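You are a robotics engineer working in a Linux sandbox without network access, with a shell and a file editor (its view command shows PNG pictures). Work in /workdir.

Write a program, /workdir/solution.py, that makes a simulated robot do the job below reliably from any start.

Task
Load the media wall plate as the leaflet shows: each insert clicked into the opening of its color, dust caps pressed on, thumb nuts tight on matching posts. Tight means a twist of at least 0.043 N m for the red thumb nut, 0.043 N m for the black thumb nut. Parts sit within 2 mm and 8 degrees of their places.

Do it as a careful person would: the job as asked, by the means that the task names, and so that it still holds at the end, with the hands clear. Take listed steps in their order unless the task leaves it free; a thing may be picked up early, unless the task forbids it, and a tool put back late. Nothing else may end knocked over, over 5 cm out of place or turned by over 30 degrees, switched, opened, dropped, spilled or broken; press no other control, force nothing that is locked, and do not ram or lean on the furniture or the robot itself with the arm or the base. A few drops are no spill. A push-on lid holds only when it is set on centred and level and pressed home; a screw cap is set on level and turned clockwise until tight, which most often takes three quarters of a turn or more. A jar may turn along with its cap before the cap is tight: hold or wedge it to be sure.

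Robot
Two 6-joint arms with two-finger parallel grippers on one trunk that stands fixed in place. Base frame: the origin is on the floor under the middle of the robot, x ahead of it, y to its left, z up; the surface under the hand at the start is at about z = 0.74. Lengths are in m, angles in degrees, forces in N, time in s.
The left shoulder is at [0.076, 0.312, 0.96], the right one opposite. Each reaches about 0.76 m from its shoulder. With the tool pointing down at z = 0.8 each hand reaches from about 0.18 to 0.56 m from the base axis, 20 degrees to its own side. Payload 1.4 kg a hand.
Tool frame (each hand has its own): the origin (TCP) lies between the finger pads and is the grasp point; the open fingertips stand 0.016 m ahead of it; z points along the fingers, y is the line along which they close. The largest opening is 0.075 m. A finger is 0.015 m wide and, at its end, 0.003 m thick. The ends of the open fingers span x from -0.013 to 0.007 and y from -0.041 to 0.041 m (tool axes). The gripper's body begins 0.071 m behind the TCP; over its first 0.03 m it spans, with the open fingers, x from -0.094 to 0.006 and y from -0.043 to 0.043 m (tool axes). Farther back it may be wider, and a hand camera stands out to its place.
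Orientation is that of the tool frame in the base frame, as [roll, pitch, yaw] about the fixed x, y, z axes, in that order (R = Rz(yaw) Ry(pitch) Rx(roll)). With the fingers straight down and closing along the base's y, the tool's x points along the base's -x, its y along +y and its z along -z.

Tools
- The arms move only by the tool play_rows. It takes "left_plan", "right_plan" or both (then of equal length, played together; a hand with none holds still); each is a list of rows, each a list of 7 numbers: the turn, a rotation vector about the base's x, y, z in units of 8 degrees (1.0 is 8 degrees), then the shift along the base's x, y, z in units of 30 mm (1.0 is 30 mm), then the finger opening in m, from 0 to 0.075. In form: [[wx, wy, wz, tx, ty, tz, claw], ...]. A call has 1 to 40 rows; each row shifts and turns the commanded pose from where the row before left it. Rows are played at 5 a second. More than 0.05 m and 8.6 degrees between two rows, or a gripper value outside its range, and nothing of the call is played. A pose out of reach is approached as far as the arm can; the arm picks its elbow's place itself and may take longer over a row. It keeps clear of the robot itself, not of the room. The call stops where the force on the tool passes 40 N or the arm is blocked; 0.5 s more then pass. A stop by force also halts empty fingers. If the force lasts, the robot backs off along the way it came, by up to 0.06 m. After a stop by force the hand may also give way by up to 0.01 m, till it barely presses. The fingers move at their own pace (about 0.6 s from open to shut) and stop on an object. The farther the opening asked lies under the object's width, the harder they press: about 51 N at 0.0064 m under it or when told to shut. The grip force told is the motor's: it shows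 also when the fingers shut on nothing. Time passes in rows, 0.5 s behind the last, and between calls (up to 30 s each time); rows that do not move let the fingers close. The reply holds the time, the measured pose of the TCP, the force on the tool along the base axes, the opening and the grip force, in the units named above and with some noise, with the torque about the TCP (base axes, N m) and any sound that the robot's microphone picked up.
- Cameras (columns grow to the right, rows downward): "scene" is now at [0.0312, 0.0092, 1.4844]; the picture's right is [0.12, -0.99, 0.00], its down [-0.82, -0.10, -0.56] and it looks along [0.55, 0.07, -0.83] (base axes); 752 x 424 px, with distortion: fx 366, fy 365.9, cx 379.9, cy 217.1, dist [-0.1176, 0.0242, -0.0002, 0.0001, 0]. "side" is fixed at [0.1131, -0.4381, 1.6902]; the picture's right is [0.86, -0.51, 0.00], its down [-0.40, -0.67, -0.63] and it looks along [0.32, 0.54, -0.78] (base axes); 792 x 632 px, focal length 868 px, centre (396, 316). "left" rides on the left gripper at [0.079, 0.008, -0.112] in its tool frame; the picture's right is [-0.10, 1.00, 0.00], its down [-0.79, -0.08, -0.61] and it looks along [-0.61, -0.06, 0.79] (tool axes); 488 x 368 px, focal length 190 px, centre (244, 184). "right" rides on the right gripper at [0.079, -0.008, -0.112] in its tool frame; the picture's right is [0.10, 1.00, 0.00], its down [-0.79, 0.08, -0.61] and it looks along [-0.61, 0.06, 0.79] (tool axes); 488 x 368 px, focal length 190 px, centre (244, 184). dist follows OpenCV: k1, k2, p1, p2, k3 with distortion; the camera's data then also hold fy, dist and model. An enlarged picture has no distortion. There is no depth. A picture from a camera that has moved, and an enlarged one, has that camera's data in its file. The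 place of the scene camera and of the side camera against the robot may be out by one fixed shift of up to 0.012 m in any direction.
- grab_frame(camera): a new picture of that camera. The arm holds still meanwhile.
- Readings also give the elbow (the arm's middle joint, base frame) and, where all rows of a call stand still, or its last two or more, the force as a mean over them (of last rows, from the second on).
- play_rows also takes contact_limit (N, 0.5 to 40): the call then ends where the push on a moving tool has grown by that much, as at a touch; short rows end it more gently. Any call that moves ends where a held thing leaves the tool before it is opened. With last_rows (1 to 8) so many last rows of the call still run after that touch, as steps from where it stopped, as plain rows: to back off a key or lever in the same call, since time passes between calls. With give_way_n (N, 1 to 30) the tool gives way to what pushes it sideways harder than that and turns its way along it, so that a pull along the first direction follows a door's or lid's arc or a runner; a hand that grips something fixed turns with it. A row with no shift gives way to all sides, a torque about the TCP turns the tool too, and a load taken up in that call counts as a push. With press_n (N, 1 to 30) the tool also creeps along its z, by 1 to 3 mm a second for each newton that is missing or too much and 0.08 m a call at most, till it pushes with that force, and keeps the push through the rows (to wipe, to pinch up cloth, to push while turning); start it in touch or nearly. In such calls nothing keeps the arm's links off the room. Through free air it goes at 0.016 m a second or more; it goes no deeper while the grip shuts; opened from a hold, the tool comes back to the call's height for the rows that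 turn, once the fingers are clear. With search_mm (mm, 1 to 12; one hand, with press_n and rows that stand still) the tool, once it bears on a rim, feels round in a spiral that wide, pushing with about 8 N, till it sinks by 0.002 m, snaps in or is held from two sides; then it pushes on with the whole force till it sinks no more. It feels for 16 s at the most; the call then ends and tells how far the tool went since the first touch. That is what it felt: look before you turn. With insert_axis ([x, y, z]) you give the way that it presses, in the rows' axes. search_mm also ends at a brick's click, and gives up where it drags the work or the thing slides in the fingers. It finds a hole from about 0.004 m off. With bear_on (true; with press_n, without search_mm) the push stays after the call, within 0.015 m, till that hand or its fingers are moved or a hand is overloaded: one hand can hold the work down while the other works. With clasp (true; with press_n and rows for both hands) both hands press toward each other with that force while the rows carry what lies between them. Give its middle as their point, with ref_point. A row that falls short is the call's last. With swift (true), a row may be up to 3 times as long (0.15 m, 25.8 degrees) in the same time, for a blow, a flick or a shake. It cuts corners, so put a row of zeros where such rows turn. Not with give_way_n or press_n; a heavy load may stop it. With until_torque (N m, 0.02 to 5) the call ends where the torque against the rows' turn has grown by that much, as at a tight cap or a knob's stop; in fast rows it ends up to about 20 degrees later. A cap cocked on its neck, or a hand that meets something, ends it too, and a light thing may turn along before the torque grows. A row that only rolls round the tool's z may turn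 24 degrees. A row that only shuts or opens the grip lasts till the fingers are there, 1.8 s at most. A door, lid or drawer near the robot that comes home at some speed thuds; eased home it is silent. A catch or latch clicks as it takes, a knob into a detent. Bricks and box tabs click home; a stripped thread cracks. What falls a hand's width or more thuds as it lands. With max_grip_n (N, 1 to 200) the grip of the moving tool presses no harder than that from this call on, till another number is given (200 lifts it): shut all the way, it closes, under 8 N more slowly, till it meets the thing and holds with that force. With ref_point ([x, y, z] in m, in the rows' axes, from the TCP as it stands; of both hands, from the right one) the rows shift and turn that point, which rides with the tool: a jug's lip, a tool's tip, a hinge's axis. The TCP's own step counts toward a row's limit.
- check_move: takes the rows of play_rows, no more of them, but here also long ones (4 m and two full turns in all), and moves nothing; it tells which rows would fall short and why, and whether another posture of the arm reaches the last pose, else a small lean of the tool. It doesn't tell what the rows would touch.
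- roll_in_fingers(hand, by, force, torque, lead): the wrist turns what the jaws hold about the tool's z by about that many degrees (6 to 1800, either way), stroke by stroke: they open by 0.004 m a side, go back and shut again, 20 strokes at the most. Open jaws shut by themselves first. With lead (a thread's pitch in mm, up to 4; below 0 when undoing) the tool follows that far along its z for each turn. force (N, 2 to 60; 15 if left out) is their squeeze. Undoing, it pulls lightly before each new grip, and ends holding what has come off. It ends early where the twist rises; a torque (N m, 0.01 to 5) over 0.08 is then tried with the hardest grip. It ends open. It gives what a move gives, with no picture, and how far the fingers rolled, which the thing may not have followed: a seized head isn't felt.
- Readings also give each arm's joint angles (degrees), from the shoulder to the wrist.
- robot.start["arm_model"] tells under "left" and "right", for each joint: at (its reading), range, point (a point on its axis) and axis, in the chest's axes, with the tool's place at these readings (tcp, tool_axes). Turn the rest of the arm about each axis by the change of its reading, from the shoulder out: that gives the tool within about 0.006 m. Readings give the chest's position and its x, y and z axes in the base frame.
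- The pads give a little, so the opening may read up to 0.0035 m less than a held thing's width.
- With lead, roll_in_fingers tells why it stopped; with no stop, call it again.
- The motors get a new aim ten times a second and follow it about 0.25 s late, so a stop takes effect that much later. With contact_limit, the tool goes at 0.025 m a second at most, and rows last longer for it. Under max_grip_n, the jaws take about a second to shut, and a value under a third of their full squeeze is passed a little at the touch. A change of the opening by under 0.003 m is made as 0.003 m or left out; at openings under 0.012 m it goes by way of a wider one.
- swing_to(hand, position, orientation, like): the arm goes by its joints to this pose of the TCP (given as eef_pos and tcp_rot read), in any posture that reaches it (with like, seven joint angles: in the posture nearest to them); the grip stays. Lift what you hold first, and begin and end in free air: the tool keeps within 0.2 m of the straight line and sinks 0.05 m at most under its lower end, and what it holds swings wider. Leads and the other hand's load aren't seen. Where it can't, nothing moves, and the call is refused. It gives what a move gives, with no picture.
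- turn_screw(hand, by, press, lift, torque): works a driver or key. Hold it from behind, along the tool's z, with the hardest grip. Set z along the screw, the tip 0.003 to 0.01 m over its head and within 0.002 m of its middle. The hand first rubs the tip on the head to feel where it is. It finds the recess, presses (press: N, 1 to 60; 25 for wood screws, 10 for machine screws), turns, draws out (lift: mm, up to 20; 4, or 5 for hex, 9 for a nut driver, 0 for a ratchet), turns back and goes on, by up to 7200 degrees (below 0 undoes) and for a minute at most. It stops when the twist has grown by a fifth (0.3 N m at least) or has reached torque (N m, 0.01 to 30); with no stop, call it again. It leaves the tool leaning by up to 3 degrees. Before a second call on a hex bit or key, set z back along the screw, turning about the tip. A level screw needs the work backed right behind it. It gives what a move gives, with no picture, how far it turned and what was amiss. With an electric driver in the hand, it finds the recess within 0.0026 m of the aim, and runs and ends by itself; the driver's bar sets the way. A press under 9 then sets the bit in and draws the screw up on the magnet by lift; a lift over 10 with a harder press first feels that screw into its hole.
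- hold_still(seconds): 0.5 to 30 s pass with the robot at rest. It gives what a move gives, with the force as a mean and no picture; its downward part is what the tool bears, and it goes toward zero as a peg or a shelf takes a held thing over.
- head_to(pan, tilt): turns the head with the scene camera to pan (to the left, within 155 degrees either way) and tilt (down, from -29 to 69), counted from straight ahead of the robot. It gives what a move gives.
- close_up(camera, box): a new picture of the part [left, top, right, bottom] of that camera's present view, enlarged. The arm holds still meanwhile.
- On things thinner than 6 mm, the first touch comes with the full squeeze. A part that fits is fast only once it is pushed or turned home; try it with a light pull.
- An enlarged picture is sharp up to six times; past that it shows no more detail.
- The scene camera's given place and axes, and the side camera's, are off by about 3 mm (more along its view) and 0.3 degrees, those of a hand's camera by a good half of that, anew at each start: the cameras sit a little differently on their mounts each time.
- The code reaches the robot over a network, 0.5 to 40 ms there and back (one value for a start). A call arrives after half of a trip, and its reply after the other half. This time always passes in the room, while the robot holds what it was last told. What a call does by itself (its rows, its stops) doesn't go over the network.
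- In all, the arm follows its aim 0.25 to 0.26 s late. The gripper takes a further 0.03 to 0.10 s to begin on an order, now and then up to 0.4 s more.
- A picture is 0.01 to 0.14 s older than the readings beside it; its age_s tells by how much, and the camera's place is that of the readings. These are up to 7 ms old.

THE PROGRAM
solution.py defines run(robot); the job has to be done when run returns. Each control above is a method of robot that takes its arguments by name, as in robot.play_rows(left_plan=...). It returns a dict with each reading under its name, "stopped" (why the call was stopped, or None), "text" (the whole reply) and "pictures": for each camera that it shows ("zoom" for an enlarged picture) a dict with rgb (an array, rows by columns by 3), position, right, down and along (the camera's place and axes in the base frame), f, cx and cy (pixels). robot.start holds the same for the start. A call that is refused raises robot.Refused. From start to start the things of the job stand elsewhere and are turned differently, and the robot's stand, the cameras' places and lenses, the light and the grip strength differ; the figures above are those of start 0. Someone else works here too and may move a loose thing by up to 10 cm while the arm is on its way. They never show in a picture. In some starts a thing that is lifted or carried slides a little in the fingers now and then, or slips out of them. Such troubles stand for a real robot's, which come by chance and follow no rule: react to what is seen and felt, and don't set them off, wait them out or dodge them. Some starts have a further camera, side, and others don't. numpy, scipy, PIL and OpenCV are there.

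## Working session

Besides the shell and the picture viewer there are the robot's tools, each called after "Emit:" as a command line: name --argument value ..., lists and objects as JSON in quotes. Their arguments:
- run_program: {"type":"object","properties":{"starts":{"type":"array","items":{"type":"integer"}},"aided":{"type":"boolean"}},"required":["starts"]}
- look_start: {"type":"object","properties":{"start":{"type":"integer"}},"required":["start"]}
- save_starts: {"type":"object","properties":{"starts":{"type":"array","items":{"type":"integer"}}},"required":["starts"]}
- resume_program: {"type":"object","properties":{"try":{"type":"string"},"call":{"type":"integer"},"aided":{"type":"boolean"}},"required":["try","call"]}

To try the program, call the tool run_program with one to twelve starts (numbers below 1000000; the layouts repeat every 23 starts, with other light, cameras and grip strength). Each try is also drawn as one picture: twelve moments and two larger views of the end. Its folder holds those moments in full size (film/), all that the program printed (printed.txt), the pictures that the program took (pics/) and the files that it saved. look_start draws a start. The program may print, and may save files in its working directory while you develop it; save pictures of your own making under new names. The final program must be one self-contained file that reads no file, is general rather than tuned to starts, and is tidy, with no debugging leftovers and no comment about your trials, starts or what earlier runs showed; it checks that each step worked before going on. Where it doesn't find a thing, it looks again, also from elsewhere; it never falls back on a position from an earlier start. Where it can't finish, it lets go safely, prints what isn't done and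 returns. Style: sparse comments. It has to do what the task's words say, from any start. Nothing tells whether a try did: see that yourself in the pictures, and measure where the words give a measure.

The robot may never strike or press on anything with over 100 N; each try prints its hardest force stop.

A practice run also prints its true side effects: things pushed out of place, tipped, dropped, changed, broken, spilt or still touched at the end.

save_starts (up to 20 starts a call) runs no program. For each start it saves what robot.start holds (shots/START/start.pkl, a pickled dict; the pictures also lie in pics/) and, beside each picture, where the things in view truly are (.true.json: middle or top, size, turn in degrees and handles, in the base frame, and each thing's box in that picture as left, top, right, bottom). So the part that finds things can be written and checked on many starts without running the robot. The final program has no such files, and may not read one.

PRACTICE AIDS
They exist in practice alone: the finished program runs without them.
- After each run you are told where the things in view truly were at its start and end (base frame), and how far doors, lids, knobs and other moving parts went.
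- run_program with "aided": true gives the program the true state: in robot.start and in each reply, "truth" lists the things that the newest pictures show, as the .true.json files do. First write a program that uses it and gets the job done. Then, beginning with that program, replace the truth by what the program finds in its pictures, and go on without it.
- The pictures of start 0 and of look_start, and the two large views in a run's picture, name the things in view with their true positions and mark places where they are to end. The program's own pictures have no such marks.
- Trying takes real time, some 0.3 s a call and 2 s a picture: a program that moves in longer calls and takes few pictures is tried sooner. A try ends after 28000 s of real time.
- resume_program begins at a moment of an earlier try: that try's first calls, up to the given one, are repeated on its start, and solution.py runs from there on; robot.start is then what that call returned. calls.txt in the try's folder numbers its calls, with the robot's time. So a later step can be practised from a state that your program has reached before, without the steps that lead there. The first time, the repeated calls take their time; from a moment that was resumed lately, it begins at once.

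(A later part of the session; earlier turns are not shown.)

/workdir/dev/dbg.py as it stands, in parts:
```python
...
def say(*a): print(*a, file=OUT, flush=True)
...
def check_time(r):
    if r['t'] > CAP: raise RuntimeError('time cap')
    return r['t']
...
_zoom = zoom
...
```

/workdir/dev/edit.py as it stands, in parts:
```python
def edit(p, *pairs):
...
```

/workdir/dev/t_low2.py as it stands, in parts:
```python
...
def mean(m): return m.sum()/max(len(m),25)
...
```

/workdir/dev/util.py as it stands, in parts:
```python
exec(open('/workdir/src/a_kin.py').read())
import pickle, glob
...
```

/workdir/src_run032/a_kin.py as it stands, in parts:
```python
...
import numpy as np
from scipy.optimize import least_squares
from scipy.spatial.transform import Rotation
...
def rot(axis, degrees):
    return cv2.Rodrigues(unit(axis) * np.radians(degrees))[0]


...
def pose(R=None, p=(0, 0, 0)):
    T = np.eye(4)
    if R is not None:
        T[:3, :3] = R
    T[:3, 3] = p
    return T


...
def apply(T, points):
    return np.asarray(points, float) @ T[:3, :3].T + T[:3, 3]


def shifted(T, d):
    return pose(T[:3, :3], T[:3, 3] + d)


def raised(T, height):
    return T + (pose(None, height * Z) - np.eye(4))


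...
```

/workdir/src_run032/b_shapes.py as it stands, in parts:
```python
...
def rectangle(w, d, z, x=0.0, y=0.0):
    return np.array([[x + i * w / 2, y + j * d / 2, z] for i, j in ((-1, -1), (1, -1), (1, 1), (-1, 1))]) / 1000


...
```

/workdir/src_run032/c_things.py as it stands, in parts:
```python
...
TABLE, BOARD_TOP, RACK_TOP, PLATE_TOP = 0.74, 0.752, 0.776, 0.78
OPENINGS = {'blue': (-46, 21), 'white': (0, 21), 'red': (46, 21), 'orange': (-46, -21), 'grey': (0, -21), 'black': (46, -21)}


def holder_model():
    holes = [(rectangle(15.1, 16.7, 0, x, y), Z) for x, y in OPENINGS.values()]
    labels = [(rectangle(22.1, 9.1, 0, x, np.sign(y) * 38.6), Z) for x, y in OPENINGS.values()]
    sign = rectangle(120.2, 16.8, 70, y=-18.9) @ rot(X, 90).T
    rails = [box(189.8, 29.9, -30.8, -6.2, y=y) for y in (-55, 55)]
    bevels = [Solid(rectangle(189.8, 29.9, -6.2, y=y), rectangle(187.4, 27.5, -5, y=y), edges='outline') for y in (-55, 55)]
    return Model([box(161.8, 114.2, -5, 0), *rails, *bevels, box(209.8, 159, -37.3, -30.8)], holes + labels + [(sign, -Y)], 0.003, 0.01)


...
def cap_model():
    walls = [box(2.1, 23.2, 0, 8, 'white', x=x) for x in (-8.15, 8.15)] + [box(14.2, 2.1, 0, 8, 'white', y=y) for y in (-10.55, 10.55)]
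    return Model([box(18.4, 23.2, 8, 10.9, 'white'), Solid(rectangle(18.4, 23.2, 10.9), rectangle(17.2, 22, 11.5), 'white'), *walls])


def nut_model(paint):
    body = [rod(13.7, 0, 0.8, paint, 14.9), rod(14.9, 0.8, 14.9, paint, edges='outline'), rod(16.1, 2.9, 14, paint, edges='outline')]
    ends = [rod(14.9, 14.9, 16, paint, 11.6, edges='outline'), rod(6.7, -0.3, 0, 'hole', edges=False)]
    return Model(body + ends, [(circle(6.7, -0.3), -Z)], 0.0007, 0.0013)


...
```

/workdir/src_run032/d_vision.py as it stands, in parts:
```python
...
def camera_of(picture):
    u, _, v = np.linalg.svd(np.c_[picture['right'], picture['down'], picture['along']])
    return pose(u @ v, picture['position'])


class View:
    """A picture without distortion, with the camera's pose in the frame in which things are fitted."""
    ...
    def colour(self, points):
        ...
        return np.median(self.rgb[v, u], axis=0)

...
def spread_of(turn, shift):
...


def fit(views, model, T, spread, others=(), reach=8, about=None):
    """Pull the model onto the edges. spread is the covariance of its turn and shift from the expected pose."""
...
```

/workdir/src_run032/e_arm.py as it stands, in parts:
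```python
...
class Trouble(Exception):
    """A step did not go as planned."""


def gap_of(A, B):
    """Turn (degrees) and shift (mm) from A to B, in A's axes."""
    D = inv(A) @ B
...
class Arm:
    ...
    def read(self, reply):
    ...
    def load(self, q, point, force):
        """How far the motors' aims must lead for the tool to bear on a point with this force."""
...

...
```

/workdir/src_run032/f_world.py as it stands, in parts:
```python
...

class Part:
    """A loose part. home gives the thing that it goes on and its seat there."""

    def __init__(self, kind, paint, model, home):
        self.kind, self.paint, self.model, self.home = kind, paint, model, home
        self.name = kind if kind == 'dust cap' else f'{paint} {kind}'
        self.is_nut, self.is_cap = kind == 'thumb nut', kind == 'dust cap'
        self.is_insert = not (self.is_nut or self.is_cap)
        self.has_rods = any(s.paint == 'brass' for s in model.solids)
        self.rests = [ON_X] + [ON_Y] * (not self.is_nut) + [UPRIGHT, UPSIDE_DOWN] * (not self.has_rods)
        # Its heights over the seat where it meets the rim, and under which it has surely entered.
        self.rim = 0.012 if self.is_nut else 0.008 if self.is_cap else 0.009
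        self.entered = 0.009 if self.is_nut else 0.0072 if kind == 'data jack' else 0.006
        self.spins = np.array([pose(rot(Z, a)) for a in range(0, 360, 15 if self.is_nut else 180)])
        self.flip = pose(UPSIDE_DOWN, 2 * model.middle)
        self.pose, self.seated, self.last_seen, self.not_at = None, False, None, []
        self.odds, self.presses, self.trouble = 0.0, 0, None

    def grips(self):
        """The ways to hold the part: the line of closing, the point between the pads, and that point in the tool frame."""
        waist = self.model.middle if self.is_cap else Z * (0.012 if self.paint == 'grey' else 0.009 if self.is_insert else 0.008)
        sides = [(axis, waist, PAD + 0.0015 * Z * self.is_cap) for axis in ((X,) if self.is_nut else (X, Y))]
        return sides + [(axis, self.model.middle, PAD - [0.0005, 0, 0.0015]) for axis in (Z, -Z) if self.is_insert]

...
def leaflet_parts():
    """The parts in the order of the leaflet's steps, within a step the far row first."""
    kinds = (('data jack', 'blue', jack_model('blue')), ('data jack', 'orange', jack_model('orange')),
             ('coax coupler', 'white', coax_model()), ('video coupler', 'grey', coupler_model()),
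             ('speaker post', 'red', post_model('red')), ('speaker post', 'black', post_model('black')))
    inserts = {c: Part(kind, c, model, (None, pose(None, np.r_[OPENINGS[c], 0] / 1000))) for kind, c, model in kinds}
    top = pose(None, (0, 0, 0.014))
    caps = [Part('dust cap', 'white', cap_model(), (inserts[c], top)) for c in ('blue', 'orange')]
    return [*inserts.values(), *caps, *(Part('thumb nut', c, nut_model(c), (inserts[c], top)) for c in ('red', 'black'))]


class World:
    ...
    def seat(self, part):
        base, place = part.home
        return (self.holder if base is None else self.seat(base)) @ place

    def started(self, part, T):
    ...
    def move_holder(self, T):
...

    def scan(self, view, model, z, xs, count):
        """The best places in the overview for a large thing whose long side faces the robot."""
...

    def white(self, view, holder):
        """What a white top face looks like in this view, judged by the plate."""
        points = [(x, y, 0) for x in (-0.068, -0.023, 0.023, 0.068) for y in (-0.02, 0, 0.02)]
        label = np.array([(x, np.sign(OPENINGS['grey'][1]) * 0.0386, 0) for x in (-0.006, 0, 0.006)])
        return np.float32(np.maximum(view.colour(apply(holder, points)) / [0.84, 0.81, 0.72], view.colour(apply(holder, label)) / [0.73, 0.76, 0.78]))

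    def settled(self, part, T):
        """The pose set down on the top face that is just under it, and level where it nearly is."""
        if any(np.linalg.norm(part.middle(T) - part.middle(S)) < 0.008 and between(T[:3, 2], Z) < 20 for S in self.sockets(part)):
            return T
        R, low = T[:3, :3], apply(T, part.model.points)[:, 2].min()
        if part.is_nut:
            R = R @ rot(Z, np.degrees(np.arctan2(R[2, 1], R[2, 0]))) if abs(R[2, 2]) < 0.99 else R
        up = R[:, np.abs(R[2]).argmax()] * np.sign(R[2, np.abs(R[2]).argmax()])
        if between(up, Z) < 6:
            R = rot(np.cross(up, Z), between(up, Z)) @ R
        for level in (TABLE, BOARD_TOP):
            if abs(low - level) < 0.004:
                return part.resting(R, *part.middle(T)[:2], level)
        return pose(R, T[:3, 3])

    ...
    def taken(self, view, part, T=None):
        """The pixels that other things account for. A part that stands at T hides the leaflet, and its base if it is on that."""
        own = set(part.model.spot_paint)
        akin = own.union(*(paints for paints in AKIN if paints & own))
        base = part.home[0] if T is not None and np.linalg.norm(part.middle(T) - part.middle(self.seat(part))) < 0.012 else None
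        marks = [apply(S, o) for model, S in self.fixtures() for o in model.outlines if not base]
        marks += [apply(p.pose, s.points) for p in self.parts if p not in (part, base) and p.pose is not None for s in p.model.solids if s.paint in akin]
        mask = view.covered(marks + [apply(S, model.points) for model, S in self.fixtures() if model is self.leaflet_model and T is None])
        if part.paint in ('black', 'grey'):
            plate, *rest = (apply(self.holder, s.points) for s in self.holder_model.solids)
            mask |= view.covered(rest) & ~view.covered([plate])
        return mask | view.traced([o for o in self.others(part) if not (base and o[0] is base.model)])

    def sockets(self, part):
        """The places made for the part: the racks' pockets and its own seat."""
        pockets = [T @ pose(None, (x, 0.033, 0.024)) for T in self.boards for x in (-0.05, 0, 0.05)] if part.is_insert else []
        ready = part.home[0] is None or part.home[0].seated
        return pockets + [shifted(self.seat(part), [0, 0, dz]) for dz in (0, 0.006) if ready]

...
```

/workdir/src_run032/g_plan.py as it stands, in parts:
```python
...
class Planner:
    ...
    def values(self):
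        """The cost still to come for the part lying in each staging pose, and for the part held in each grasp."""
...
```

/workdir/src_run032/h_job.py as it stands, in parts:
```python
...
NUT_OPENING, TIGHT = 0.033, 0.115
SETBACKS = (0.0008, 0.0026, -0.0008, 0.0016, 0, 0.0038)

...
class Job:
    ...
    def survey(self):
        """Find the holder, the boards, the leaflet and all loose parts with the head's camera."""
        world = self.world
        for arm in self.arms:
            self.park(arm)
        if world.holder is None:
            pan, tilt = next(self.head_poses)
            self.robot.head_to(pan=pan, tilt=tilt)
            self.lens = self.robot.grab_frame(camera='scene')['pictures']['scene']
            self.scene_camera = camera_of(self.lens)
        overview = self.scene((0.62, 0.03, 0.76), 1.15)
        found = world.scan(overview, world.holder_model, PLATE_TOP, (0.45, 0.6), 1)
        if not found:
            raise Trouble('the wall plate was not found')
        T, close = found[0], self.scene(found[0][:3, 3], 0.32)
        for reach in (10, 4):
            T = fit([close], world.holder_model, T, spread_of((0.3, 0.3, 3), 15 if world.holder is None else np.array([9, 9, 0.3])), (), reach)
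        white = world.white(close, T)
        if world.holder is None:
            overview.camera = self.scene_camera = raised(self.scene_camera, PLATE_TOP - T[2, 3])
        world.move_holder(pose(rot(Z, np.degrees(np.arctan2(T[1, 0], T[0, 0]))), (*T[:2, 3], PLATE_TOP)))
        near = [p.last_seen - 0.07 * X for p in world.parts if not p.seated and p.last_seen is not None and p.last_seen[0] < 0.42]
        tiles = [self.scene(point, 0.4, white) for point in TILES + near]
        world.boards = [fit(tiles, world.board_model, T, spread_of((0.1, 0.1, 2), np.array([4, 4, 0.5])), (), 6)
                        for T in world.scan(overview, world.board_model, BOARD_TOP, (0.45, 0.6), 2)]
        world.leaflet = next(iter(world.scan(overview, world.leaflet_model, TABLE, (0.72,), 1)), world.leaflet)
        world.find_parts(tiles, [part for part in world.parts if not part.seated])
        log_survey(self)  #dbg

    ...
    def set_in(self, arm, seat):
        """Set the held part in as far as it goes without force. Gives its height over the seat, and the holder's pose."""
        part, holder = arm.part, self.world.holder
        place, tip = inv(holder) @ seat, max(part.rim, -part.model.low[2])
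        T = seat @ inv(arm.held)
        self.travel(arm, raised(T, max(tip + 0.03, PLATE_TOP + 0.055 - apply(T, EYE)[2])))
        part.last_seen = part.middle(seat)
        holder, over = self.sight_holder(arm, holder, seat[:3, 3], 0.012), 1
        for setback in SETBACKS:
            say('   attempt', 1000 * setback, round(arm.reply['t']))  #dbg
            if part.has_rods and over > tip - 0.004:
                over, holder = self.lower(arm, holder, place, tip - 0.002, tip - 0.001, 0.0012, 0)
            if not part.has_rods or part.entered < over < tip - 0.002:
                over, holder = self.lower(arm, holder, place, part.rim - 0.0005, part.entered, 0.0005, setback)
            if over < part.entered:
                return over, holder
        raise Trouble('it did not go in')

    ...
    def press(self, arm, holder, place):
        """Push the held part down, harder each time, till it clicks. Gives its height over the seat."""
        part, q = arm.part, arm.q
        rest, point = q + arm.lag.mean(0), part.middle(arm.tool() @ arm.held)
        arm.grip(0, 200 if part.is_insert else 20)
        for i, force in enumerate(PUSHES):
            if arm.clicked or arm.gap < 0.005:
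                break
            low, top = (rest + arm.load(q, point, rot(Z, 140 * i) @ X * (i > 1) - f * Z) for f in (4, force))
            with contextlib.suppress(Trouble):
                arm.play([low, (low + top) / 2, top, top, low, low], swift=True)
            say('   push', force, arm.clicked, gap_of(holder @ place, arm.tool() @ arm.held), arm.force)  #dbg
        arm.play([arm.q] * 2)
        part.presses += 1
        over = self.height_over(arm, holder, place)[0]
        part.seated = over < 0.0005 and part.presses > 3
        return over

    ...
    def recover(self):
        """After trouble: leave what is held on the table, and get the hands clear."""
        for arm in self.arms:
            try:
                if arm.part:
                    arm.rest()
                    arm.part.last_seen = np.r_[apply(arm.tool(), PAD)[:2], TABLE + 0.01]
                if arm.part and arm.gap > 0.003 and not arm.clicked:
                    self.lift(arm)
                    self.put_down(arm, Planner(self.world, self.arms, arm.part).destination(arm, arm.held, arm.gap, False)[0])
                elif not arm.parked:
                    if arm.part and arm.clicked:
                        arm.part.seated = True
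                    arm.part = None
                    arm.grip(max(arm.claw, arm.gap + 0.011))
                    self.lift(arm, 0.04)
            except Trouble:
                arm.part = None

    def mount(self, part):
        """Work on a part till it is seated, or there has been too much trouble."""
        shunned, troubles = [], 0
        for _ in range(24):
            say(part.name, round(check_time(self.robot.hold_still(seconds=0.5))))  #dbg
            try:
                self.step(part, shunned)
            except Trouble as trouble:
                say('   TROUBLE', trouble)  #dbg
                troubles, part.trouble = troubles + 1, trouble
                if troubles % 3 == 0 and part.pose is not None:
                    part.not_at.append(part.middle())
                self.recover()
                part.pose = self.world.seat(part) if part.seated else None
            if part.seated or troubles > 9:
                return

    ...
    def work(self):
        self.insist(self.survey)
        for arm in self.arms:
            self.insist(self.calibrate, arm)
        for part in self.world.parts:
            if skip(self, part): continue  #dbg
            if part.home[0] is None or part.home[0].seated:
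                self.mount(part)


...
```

View /tmp/m.png

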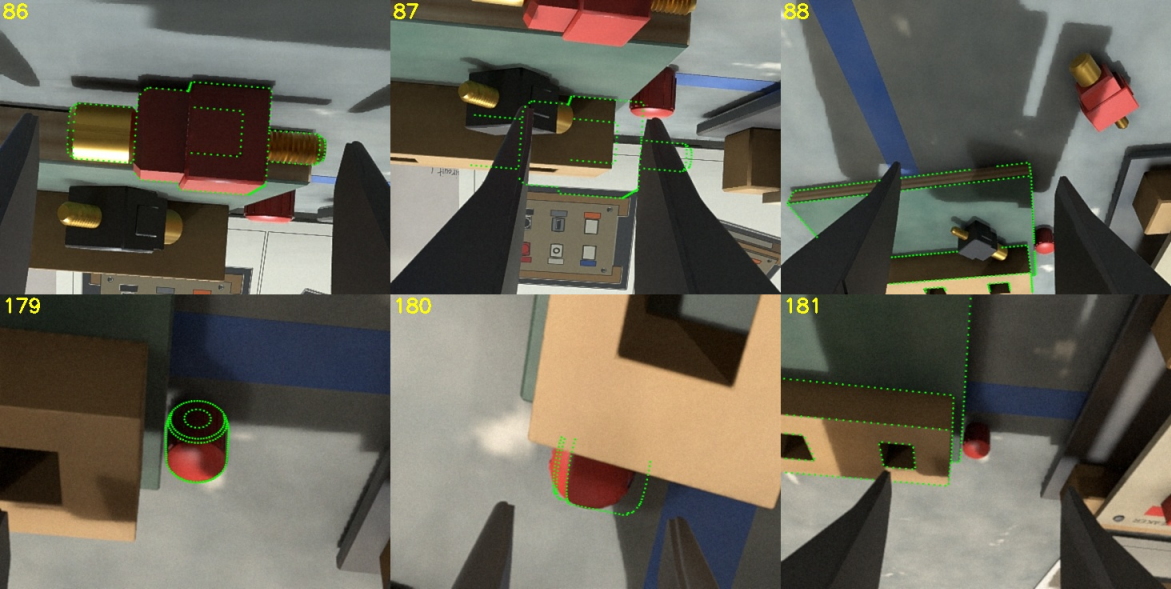

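```bash
cd /workdir && cat dev/u.py | head -30; cat runs/032_start46/pics/013_zoom.json | head -c 700; cat > dev/t_label.py <<'E'
exec(open('/workdir/dev/u.py').read())
import json
np.set_printoptions(precision=2,suppress=True,linewidth=200)
def pic(f):
    d=json.load(open(f[:-3]+'json')); d['rgb']=cv2.imread(f)[...,::-1].copy(); return d
out=[]
for r in sorted(glob.glob('/workdir/runs/0[23][2389]_start*')):
    z=sorted(glob.glob(r+'/pics/*_zoom.png'))
    if len(z)<3: continue
    try:
        a,b=pic(z[0]),pic(z[1]); w=World()
        if a['rgb'].shape[1]!=752: continue
        over,close=View(a,camera_of(a)),View(b,camera_of(b))
        T=w.scan(over,w.holder_model,PLATE_TOP,(0.45,0.6),1)[0]
    except Exception as e: print(r,e); continue
    for reach in (10,4): T=fit([close],w.holder_model,T,spread_of((0.3,0.3,3),15),(),reach)
    plate=close.colour(apply(T,[(x,y,0) for x in (-0.068,-0.023,0.023,0.068) for y in (-0.02,0,0.02)]))
    cols=[close.colour(apply(T,[(x/1000+d,np.sign(y)*0.0386,0) for d in (-0.006,0,0.006)])) for x,y in OPENINGS.values()]
    out.append((r[-11:],plate,np.array(cols)))
    print(r[-11:],plate,*np.array(cols).astype(int),flush=True)
pickle.dump(out,open('/tmp/labels.pkl','wb'))
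E
timeout 550 python3 dev/t_label.py
```

```text
import pickle, glob, json, sys, time
for f in sorted(glob.glob('/workdir/src/[a-i]_*.py')): exec(compile(open(f).read(), f, 'exec'))
np.set_printoptions(precision=3, suppress=True, linewidth=200)
def stack(ims, cols):
    H = max(i.shape[0] for i in ims); W = max(i.shape[1] for i in ims)
    ims = [cv2.copyMakeBorder(i, 0, H - i.shape[0] + 2, 0, W - i.shape[1] + 2, cv2.BORDER_CONSTANT) for i in ims]
    while len(ims) % cols: ims.append(np.zeros_like(ims[0]))
    return np.vstack([np.hstack(ims[i:i + cols]) for i in range(0, len(ims), cols)])
def draw(view, items, others=(), im=None):
    im = np.ascontiguousarray(view.rgb[..., ::-1]).copy() if im is None else im
    for model, T, col in items:
        for p in view.outline(model, T, [o for o in others if o[1] is not T])[1]:
            cv2.circle(im, tuple(np.round(p * 8).astype(int)), 4, col, -1, cv2.LINE_AA, 3)
    return im
{"position": [0.0331, 0.0001, 1.4858], "right": [0.0021, -1.0, 0.0], "down": [-0.8186, -0.0017, -0.5744], "along": [0.5744, 0.0012, -0.8186], "f": 1846.5, "cx": 491.5, "cy": 249.2, "age_s": 0.113}/022_start0 [202.5 192.5 171. ] [ 95 132 208] [237 240 242] [224 101  96] [237 159 104] [172 177 182] [111 112 113]
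/022_start1 [212.  198.5 174. ] [102 141 211] [255 255 251] [239 106  98] [255 164 105] [179 180 183] [114 113 114]
022_start10 [244.  220.  184.5] [116 154 226] [255 255 255] [255 119 106] [254 179 113] [207 200 197] [136 129 124]
022_start11 [217.  207.  178.5] [105 146 218] [255 255 253] [236 109 100] [253 175 115] [185 191 190] [117 119 117]
/022_start2 [223.5 204.5 174. ] [104 139 211] [255 253 247] [248 110  99] [254 166 104] [189 184 184] [123 120 117]
/022_start3 [245.5 227.5 185. ] [121 159 224] [255 255 254] [255 122 105] [255 192 124] [208 206 194] [137 133 123]
/022_start4 [229.  219.  179.5] [114 154 218] [253 255 250] [246 117 101] [253 186 124] [196 200 190] [124 124 115]
/022_start5 [234.5 218.5 185. ] [118 154 225] [255 254 253] [254 118 107] [255 186 127] [201 201 198] [132 129 125]
/022_start6 [197.  186.  163.5] [ 93 128 198] [238 238 234] [219  99  93] [243 154  96] [167 171 175] [109 109 110]
/022_start7 [224.  207.5 176. ] [105 144 218] [255 255 251] [250 115 103] [255 172 107] [186 186 186] [120 118 116]
/022_start8 [183.  168.5 148. ] [ 80 114 179] [223 219 213] [201  86  79] [224 135  82] [153 155 158] [99 98 99]
/022_start9 [220.  210.5 179.5] [100 144 218] [255 254 254] [242 110  98] [255 171 104] [184 190 189] [114 116 113]
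023_start12 [203.  191.  163.5] [ 98 132 199] [236 237 233] [225 102  93] [239 162 107] [173 175 173] [113 113 109]
023_start13 [216.5 202.  173. ] [103 140 211] [253 252 245] [238 109 100] [254 165 105] [183 185 184] [120 118 115]
023_start14 [203. 188. 156.] [101 132 191] [234 230 221] [220  96  86] [232 160 107] [173 173 167] [104 105  98]
023_start15 [224.5 221.  205.5] [113 155 244] [253 254 254] [246 122 123] [254 186 136] [192 204 220] [125 132 141]
023_start16 [229.  208.  173.5] [108 143 211] [255 255 253] [250 105  93] [255 174 112] [193 190 184] [120 114 108]
023_start17 [231.5 223.  199. ] [116 159 239] [253 255 255] [250 122 116] [254 187 137] [195 202 209] [128 132 135]
023_start18 [211. 204. 181.] [ 97 140 220] [249 251 251] [232 103  98] [249 167 111] [178 185 193] [110 114 117]
023_start19 [229. 218. 188.] [105 149 228] [255 255 255] [254 115 108] [255 178 105] [192 197 200] [121 124 123]
/023_start2 [223.5 205.  175. ] [105 143 213] [254 253 249] [247 109  97] [255 168 106] [189 186 184] [120 116 112]
/023_start7 [224.  207.5 176. ] [105 144 218] [255 255 251] [250 115 103] [255 172 107] [186 186 186] [120 118 116]
/023_start8 [180.  168.  147.5] [ 81 114 181] [219 216 211] [204  87  80] [226 137  85] [150 151 155] [95 93 95]
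/023_start9 [220.5 210.5 179.5] [ 98 143 216] [255 254 253] [241 107  98] [255 171 104] [185 191 190] [116 117 115]
/029_start0 [203.5 193.5 171. ] [ 95 133 206] [236 239 242] [222 100  94] [239 159 107] [172 177 181] [110 111 112]
/029_start1 [212.5 199.  175. ] [102 140 212] [254 253 249] [237 106 100] [255 165 105] [184 185 187] [120 119 119]
029_start10 [244.5 221.  185. ] [115 153 224] [255 255 255] [255 117 105] [255 181 114] [209 204 199] [135 128 122]
029_start11 [218.  209.  177.5] [104 145 217] [254 255 253] [237 109 100] [253 174 116] [185 189 189] [115 118 116]
029_start12 [203.5 191.5 163.5] [ 96 135 199] [237 239 233] [223 101  91] [236 160 104] [171 175 174] [113 112 108]
029_start14 [203.5 188.  156.5] [101 134 193] [234 229 224] [221  98  86] [231 159 106] [173 173 168] [108 104 100]
029_start16 [228.5 207.  173. ] [110 144 213] [255 255 251] [251 105  93] [255 173 112] [192 188 184] [122 115 109]
/029_start3 [246.  227.5 185. ] [121 159 223] [254 255 254] [254 122 105] [255 191 123] [207 206 194] [138 133 123]
/029_start4 [228.  218.  179.5] [114 153 217] [252 255 248] [245 117 100] [253 186 124] [196 200 190] [123 123 114]
/029_start5 [235. 219. 186.] [118 154 224] [255 255 254] [254 117 107] [255 186 127] [201 201 198] [131 128 124]
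/029_start6 [198.  186.5 163.5] [ 91 127 197] [239 239 236] [218  99  94] [242 153  96] [166 171 173] [108 108 110]
/029_start7 [224.5 208.5 177. ] [100 142 216] [255 255 253] [247 111 102] [255 169 104] [185 185 185] [118 114 112]
032_start46 [234.5 224.  198. ] [111 154 236] [254 254 255] [254 118 111] [255 187 128] [199 205 211] [129 129 131]
032_start47 [232.5 229.5 211.5] [110 160 255] [255 255 255] [255 120 120] [255 188 127] [196 208 222] [125 131 139]
032_start48 [220.5 201.5 169. ] [104 139 206] [255 252 241] [243 107  96] [255 164 101] [184 181 177] [121 116 112]
032_start49 [241.5 235.  208. ] [117 164 249] [255 255 255] [255 126 119] [255 197 137] [205 215 220] [133 136 140]
032_start50 [236.5 225.  196. ] [114 157 235] [255 255 255] [253 117 108] [255 187 128] [199 204 206] [126 128 127]
032_start51 [215. 207. 178.] [106 144 214] [251 254 251] [236 112 102] [250 172 117] [182 188 188] [117 121 119]
032_start52 [215.5 194.  160. ] [100 134 195] [255 248 232] [239 102  90] [255 160  95] [180 175 168] [118 113 106]
032_start53 [218.5 206.5 178.5] [100 142 218] [255 255 255] [243 111 102] [255 169 102] [184 187 188] [119 117 115]
032_start54 [200.5 188.5 162.5] [ 94 129 198] [239 241 233] [221  98  90] [238 154  97] [166 169 171] [106 107 104]
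032_start55 [203.  197.5 174.5] [ 92 136 214] [248 254 254] [224 100  95] [249 161  99] [170 180 186] [107 111 111]
032_start56 [211.5 197.5 164.5] [100 136 199] [246 243 234] [228 103  91] [245 161  99] [178 178 173] [114 111 105]
032_start57 [220.5 202.  170.5] [105 141 205] [250 245 235] [239 106  97] [253 170 113] [187 182 179] [122 117 111]
```

```bash
cd /workdir && python3 - <<'E'
import pickle,numpy as np
L=pickle.load(open('/tmp/labels.pkl','rb'))
R=np.array([c/p for _,p,c in L]); print(R.mean(0).round(2),R.std(0).round(2),sep='\n')
exec(open('dev/edit.py').read())
edit('src/a_kin.py',("from scipy.optimize import least_squares","from scipy.optimize import least_squares, linear_sum_assignment"))
edit('src/c_things.py',
 (("OPENINGS = {","\n\n\ndef holder_model"),
 """OPENINGS = [(x, y) for y in (21, -21) for x in (-46, 0, 46)]
# The colour of each opening's label, relative to that of the plate.
LABELS = {'blue': (0.47, 0.69, 1.2), 'orange': (1.14, 0.83, 0.62), 'white': (1.14, 1.21, 1.4),
          'grey': (0.85, 0.91, 1.06), 'red': (1.1, 0.53, 0.57), 'black': (0.54, 0.57, 0.66)}"""),
 ("holes = [(rectangle(15.1, 16.7, 0, x, y), Z) for x, y in OPENINGS.values()]","holes = [(rectangle(15.1, 16.7, 0, x, y), Z) for x, y in OPENINGS]"),
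 ("38.6), Z) for x, y in OPENINGS.values()]","38.6), Z) for x, y in OPENINGS]"))
edit('src/f_world.py',
 ("inserts = {c: Part(kind, c, model, (None, pose(None, np.r_[OPENINGS[c], 0] / 1000))) for kind, c, model in kinds}",
  "inserts = {c: Part(kind, c, model) for kind, c, model in kinds}"),
 (('    """A loose part. home gives', "        self.name ="),
  '''    """A loose part. It goes on its base, or else in the plate; place is its seat there."""

    def __init__(self, kind, paint, model, base=None, place=None):
        self.kind, self.paint, self.model, self.base, self.place = kind, paint, model, base, place
'''),
 ("cap_model(), (inserts[c], top))","cap_model(), inserts[c], top)"),
 ("nut_model(c), (inserts[c], top))","nut_model(c), inserts[c], top)"),
 ("        base, place = part.home\n        return (self.holder if base is None else self.seat(base)) @ place\n",
  "        return (self.holder if part.base is None else self.seat(part.base)) @ part.place\n"),
 ("base = part.home[0] if T is not None","base = part.base if T is not None"),
 ("        ready = part.home[0] is None or part.home[0].seated\n        return pockets + [shifted(self.seat(part), [0, 0, dz]) for dz in (0, 0.006) if ready]",
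  "        return pockets + [raised(self.seat(part), height) for height in (0, 0.006) if part.is_due()]"),
 ("    def grips(self):", "    def is_due(self):\n        return self.base is None or self.base.seated\n\n    def grips(self):"),
 (("    def white(self, view, holder):","    def settled("),
 '''    def read_labels(self, view, holder):
        """Give each insert the opening whose label has its colour."""
        inserts, places = [p for p in self.parts if p.is_insert], [pose(None, np.r_[xy, 0] / 1000) for xy in OPENINGS]
        seen = [label_colour(view, holder, T) / (1 + label_colour(view, holder, T, (-0.019, -0.015, 0.015, 0.019))) for T in places]
        misfit = [[np.sum((colour - LABELS[part.paint]) ** 2) for colour in seen] for part in inserts]
        for part, i in zip(inserts, linear_sum_assignment(misfit)[1]):
            part.place = places[i]

    def white(self, view, holder):
        """What a white top face looks like in this view, judged by the plate and the grey label."""
        plate = view.colour(apply(holder, [(x, y, 0) for x in (-0.068, -0.023, 0.023, 0.068) for y in (-0.02, 0, 0.02)]))
        label = label_colour(view, holder, next(p.place for p in self.parts if p.paint == 'grey'))
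        return np.float32(np.maximum(plate / [0.84, 0.81, 0.72], label / [0.73, 0.76, 0.78]))

'''),
 ("class Part:", '''def label_colour(view, holder, place, along=(-0.006, 0, 0.006)):
    return view.colour(apply(holder, [(place[0, 3] + x, np.sign(place[1, 3]) * 0.0386, 0) for x in along]))


class Part:'''))
edit('src/h_job.py',
 ("""        white = world.white(close, T)
        if world.holder is None:
""","""        if world.holder is None:
            world.read_labels(close, T)
"""),
 ("        world.move_holder(pose(rot(Z, np.degrees(np.arctan2(T[1, 0]","        white = world.white(close, T)\n        world.move_holder(pose(rot(Z, np.degrees(np.arctan2(T[1, 0]"),
 ("            if part.home[0] is None or part.home[0].seated:","            if part.is_due():"),
 ("SETBACKS = (0.0008, 0.0026, -0.0008, 0.0016, 0, 0.0038)","SETBACKS = (0.0007, -0.001, 0.0024, -0.0028, 0.0014, -0.0002, 0.0038)\nMOST_STEPS, MOST_TROUBLES, MOST_SECONDS = 32, 12, 12000"),
 ("part.entered, 0.0005, setback)","part.entered, 0.0005, setback - 0.001 * part.is_nut)"),
 ("        for _ in range(24):\n","        for _ in range(MOST_STEPS):\n            if self.robot.hold_still(seconds=0.5)['t'] > MOST_SECONDS:\n                raise Trouble('time has run out')\n"),
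 ("round(check_time(self.robot.hold_still(seconds=0.5))))  #dbg","round(max(a.reply['t'] for a in self.arms)))  #dbg"),
 ("if part.seated or troubles > 9:","if part.seated or troubles == MOST_TROUBLES:"))
E
grep -n "\.home\|OPENINGS" src/*.py dev/dbg.py dev/replay.py dev/nutfit.py
cat > dev/t_label.py <<'E'
exec(open('/workdir/dev/u.py').read())
def pic(f):
    d=json.load(open(f[:-3]+'json')); d['rgb']=cv2.imread(f)[...,::-1].copy(); return d
for r in sorted(glob.glob('/workdir/runs/0[23][239]_start*')):
    z=sorted(glob.glob(r+'/pics/*_zoom.png'))
    a,b=pic(z[0]),pic(z[1]); w=World()
    over,close=View(a,camera_of(a)),View(b,camera_of(b))
    T=w.scan(over,w.holder_model,PLATE_TOP,(0.45,0.6),1)[0]
    for reach in (10,4): T=fit([close],w.holder_model,T,spread_of((0.3,0.3,3),15),(),reach)
    w.read_labels(close,T)
    got={p.paint:tuple(np.round(1000*p.place[:2,3]).astype(int)) for p in w.parts[:6]}
    e=max(np.abs(label_colour(close,T,p.place)/(1+label_colour(close,T,p.place,(-0.019,-0.015,0.015,0.019)))-LABELS[p.paint]).max() for p in w.parts[:6])
    print(r[-2:],got=={'blue': (-46, 21), 'white': (0, 21), 'red': (46, 21), 'orange': (-46, -21), 'grey': (0, -21), 'black': (46, -21)},'%.2f'%e,end=' | ',flush=True)
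E
timeout 550 python3 dev/t_label.py
```

```text
[[0.47 0.69 1.21]
 [1.14 1.21 1.39]
 [1.09 0.53 0.56]
 [1.14 0.83 0.63]
 [0.84 0.91 1.06]
 [0.54 0.57 0.66]]
[[0.02 0.01 0.01]
 [0.05 0.05 0.06]
 [0.02 0.01 0.01]
 [0.05 0.01 0.04]
 [0.01 0.01 0.01]
 [0.01 0.01 0.02]]
src/c_things.py:6:OPENINGS = [(x, y) for y in (21, -21) for x in (-46, 0, 46)]
src/c_things.py:13:    holes = [(rectangle(15.1, 16.7, 0, x, y), Z) for x, y in OPENINGS]
src/c_things.py:14:    labels = [(rectangle(22.1, 9.1, 0, x, np.sign(y) * 38.6), Z) for x, y in OPENINGS]
src/f_world.py:131:        inserts, places = [p for p in self.parts if p.is_insert], [pose(None, np.r_[xy, 0] / 1000) for xy in OPENINGS]
t0 True 0.06 | t1 True 0.07 | 10 True 0.12 | 11 True 0.04 | t2 True 0.03 | t3 True 0.12 | t4 True 0.09 | t5 True 0.07 | t6 True 0.11 | t7 True 0.03 | t8 True 0.11 | t9 True 0.05 | 12 True 0.05 | 13 True 0.06 | 14 True 0.07 | 15 True 0.18 | 16 True 0.05 | 17 True 0.14 | 18 True 0.05 | 19 True 0.06 | t2 True 0.04 | t7 True 0.03 | t8 True 0.13 | t9 True 0.04 | t0 True 0.07 | t1 True 0.09 | 10 True 0.12 | 11 True 0.04 | 12 True 0.03 | 14 True 0.07 | 16 True 0.05 | t3 True 0.12 | t4 True 0.08 | t5 True 0.08 | t6 True 0.11 | t7 True 0.04 | 46 True 0.13 | 47 True 0.21 | 48 True 0.05 | 49 True 0.18 | 50 True 0.11 | 51 True 0.05 | 52 True 0.07 | 53 True 0.05 | 54 True 0.07 | 55 True 0.11 | 56 True 0.05 | 57 True 0.06 | 
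```

```bash
cd /workdir && python3 - <<'E'
exec(open('dev/edit.py').read())
edit('src/e_arm.py',('''    """A step did not go as planned."""
''','''    """A step did not go as planned."""


MISHAPS = (Trouble, ValueError, cv2.error)  # The last two come of a fit that has nothing to hold on to.
'''))
edit('src/h_job.py',
 ("""            except Trouble:
                arm.part = None
""","""            except MISHAPS:
                say('   RECOVERY FAILED', traceback.format_exc()[-300:].strip())  #dbg
                arm.part = None
"""),
 ("""            except Trouble as trouble:
                say('   TROUBLE', trouble)  #dbg
""","""            except MISHAPS as trouble:
                say('   TROUBLE', trouble, '' if isinstance(trouble, Trouble) else traceback.format_exc())  #dbg
"""),
 ("""            except Trouble:
                say('   TROUBLE', traceback.format_exc()[-80:].strip())  #dbg
""","""            except MISHAPS:
                say('   TROUBLE', traceback.format_exc()[-80:].strip())  #dbg
"""),
 ("""    except Trouble as trouble:
        reason = trouble
""","""    except MISHAPS as trouble:
        reason = trouble
"""),
 ("""        with contextlib.suppress(Trouble):
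            job.insist""","""        with contextlib.suppress(*MISHAPS):
            job.insist"""))
E
./mk.sh 'CAP=5000'
```

```text
built
```

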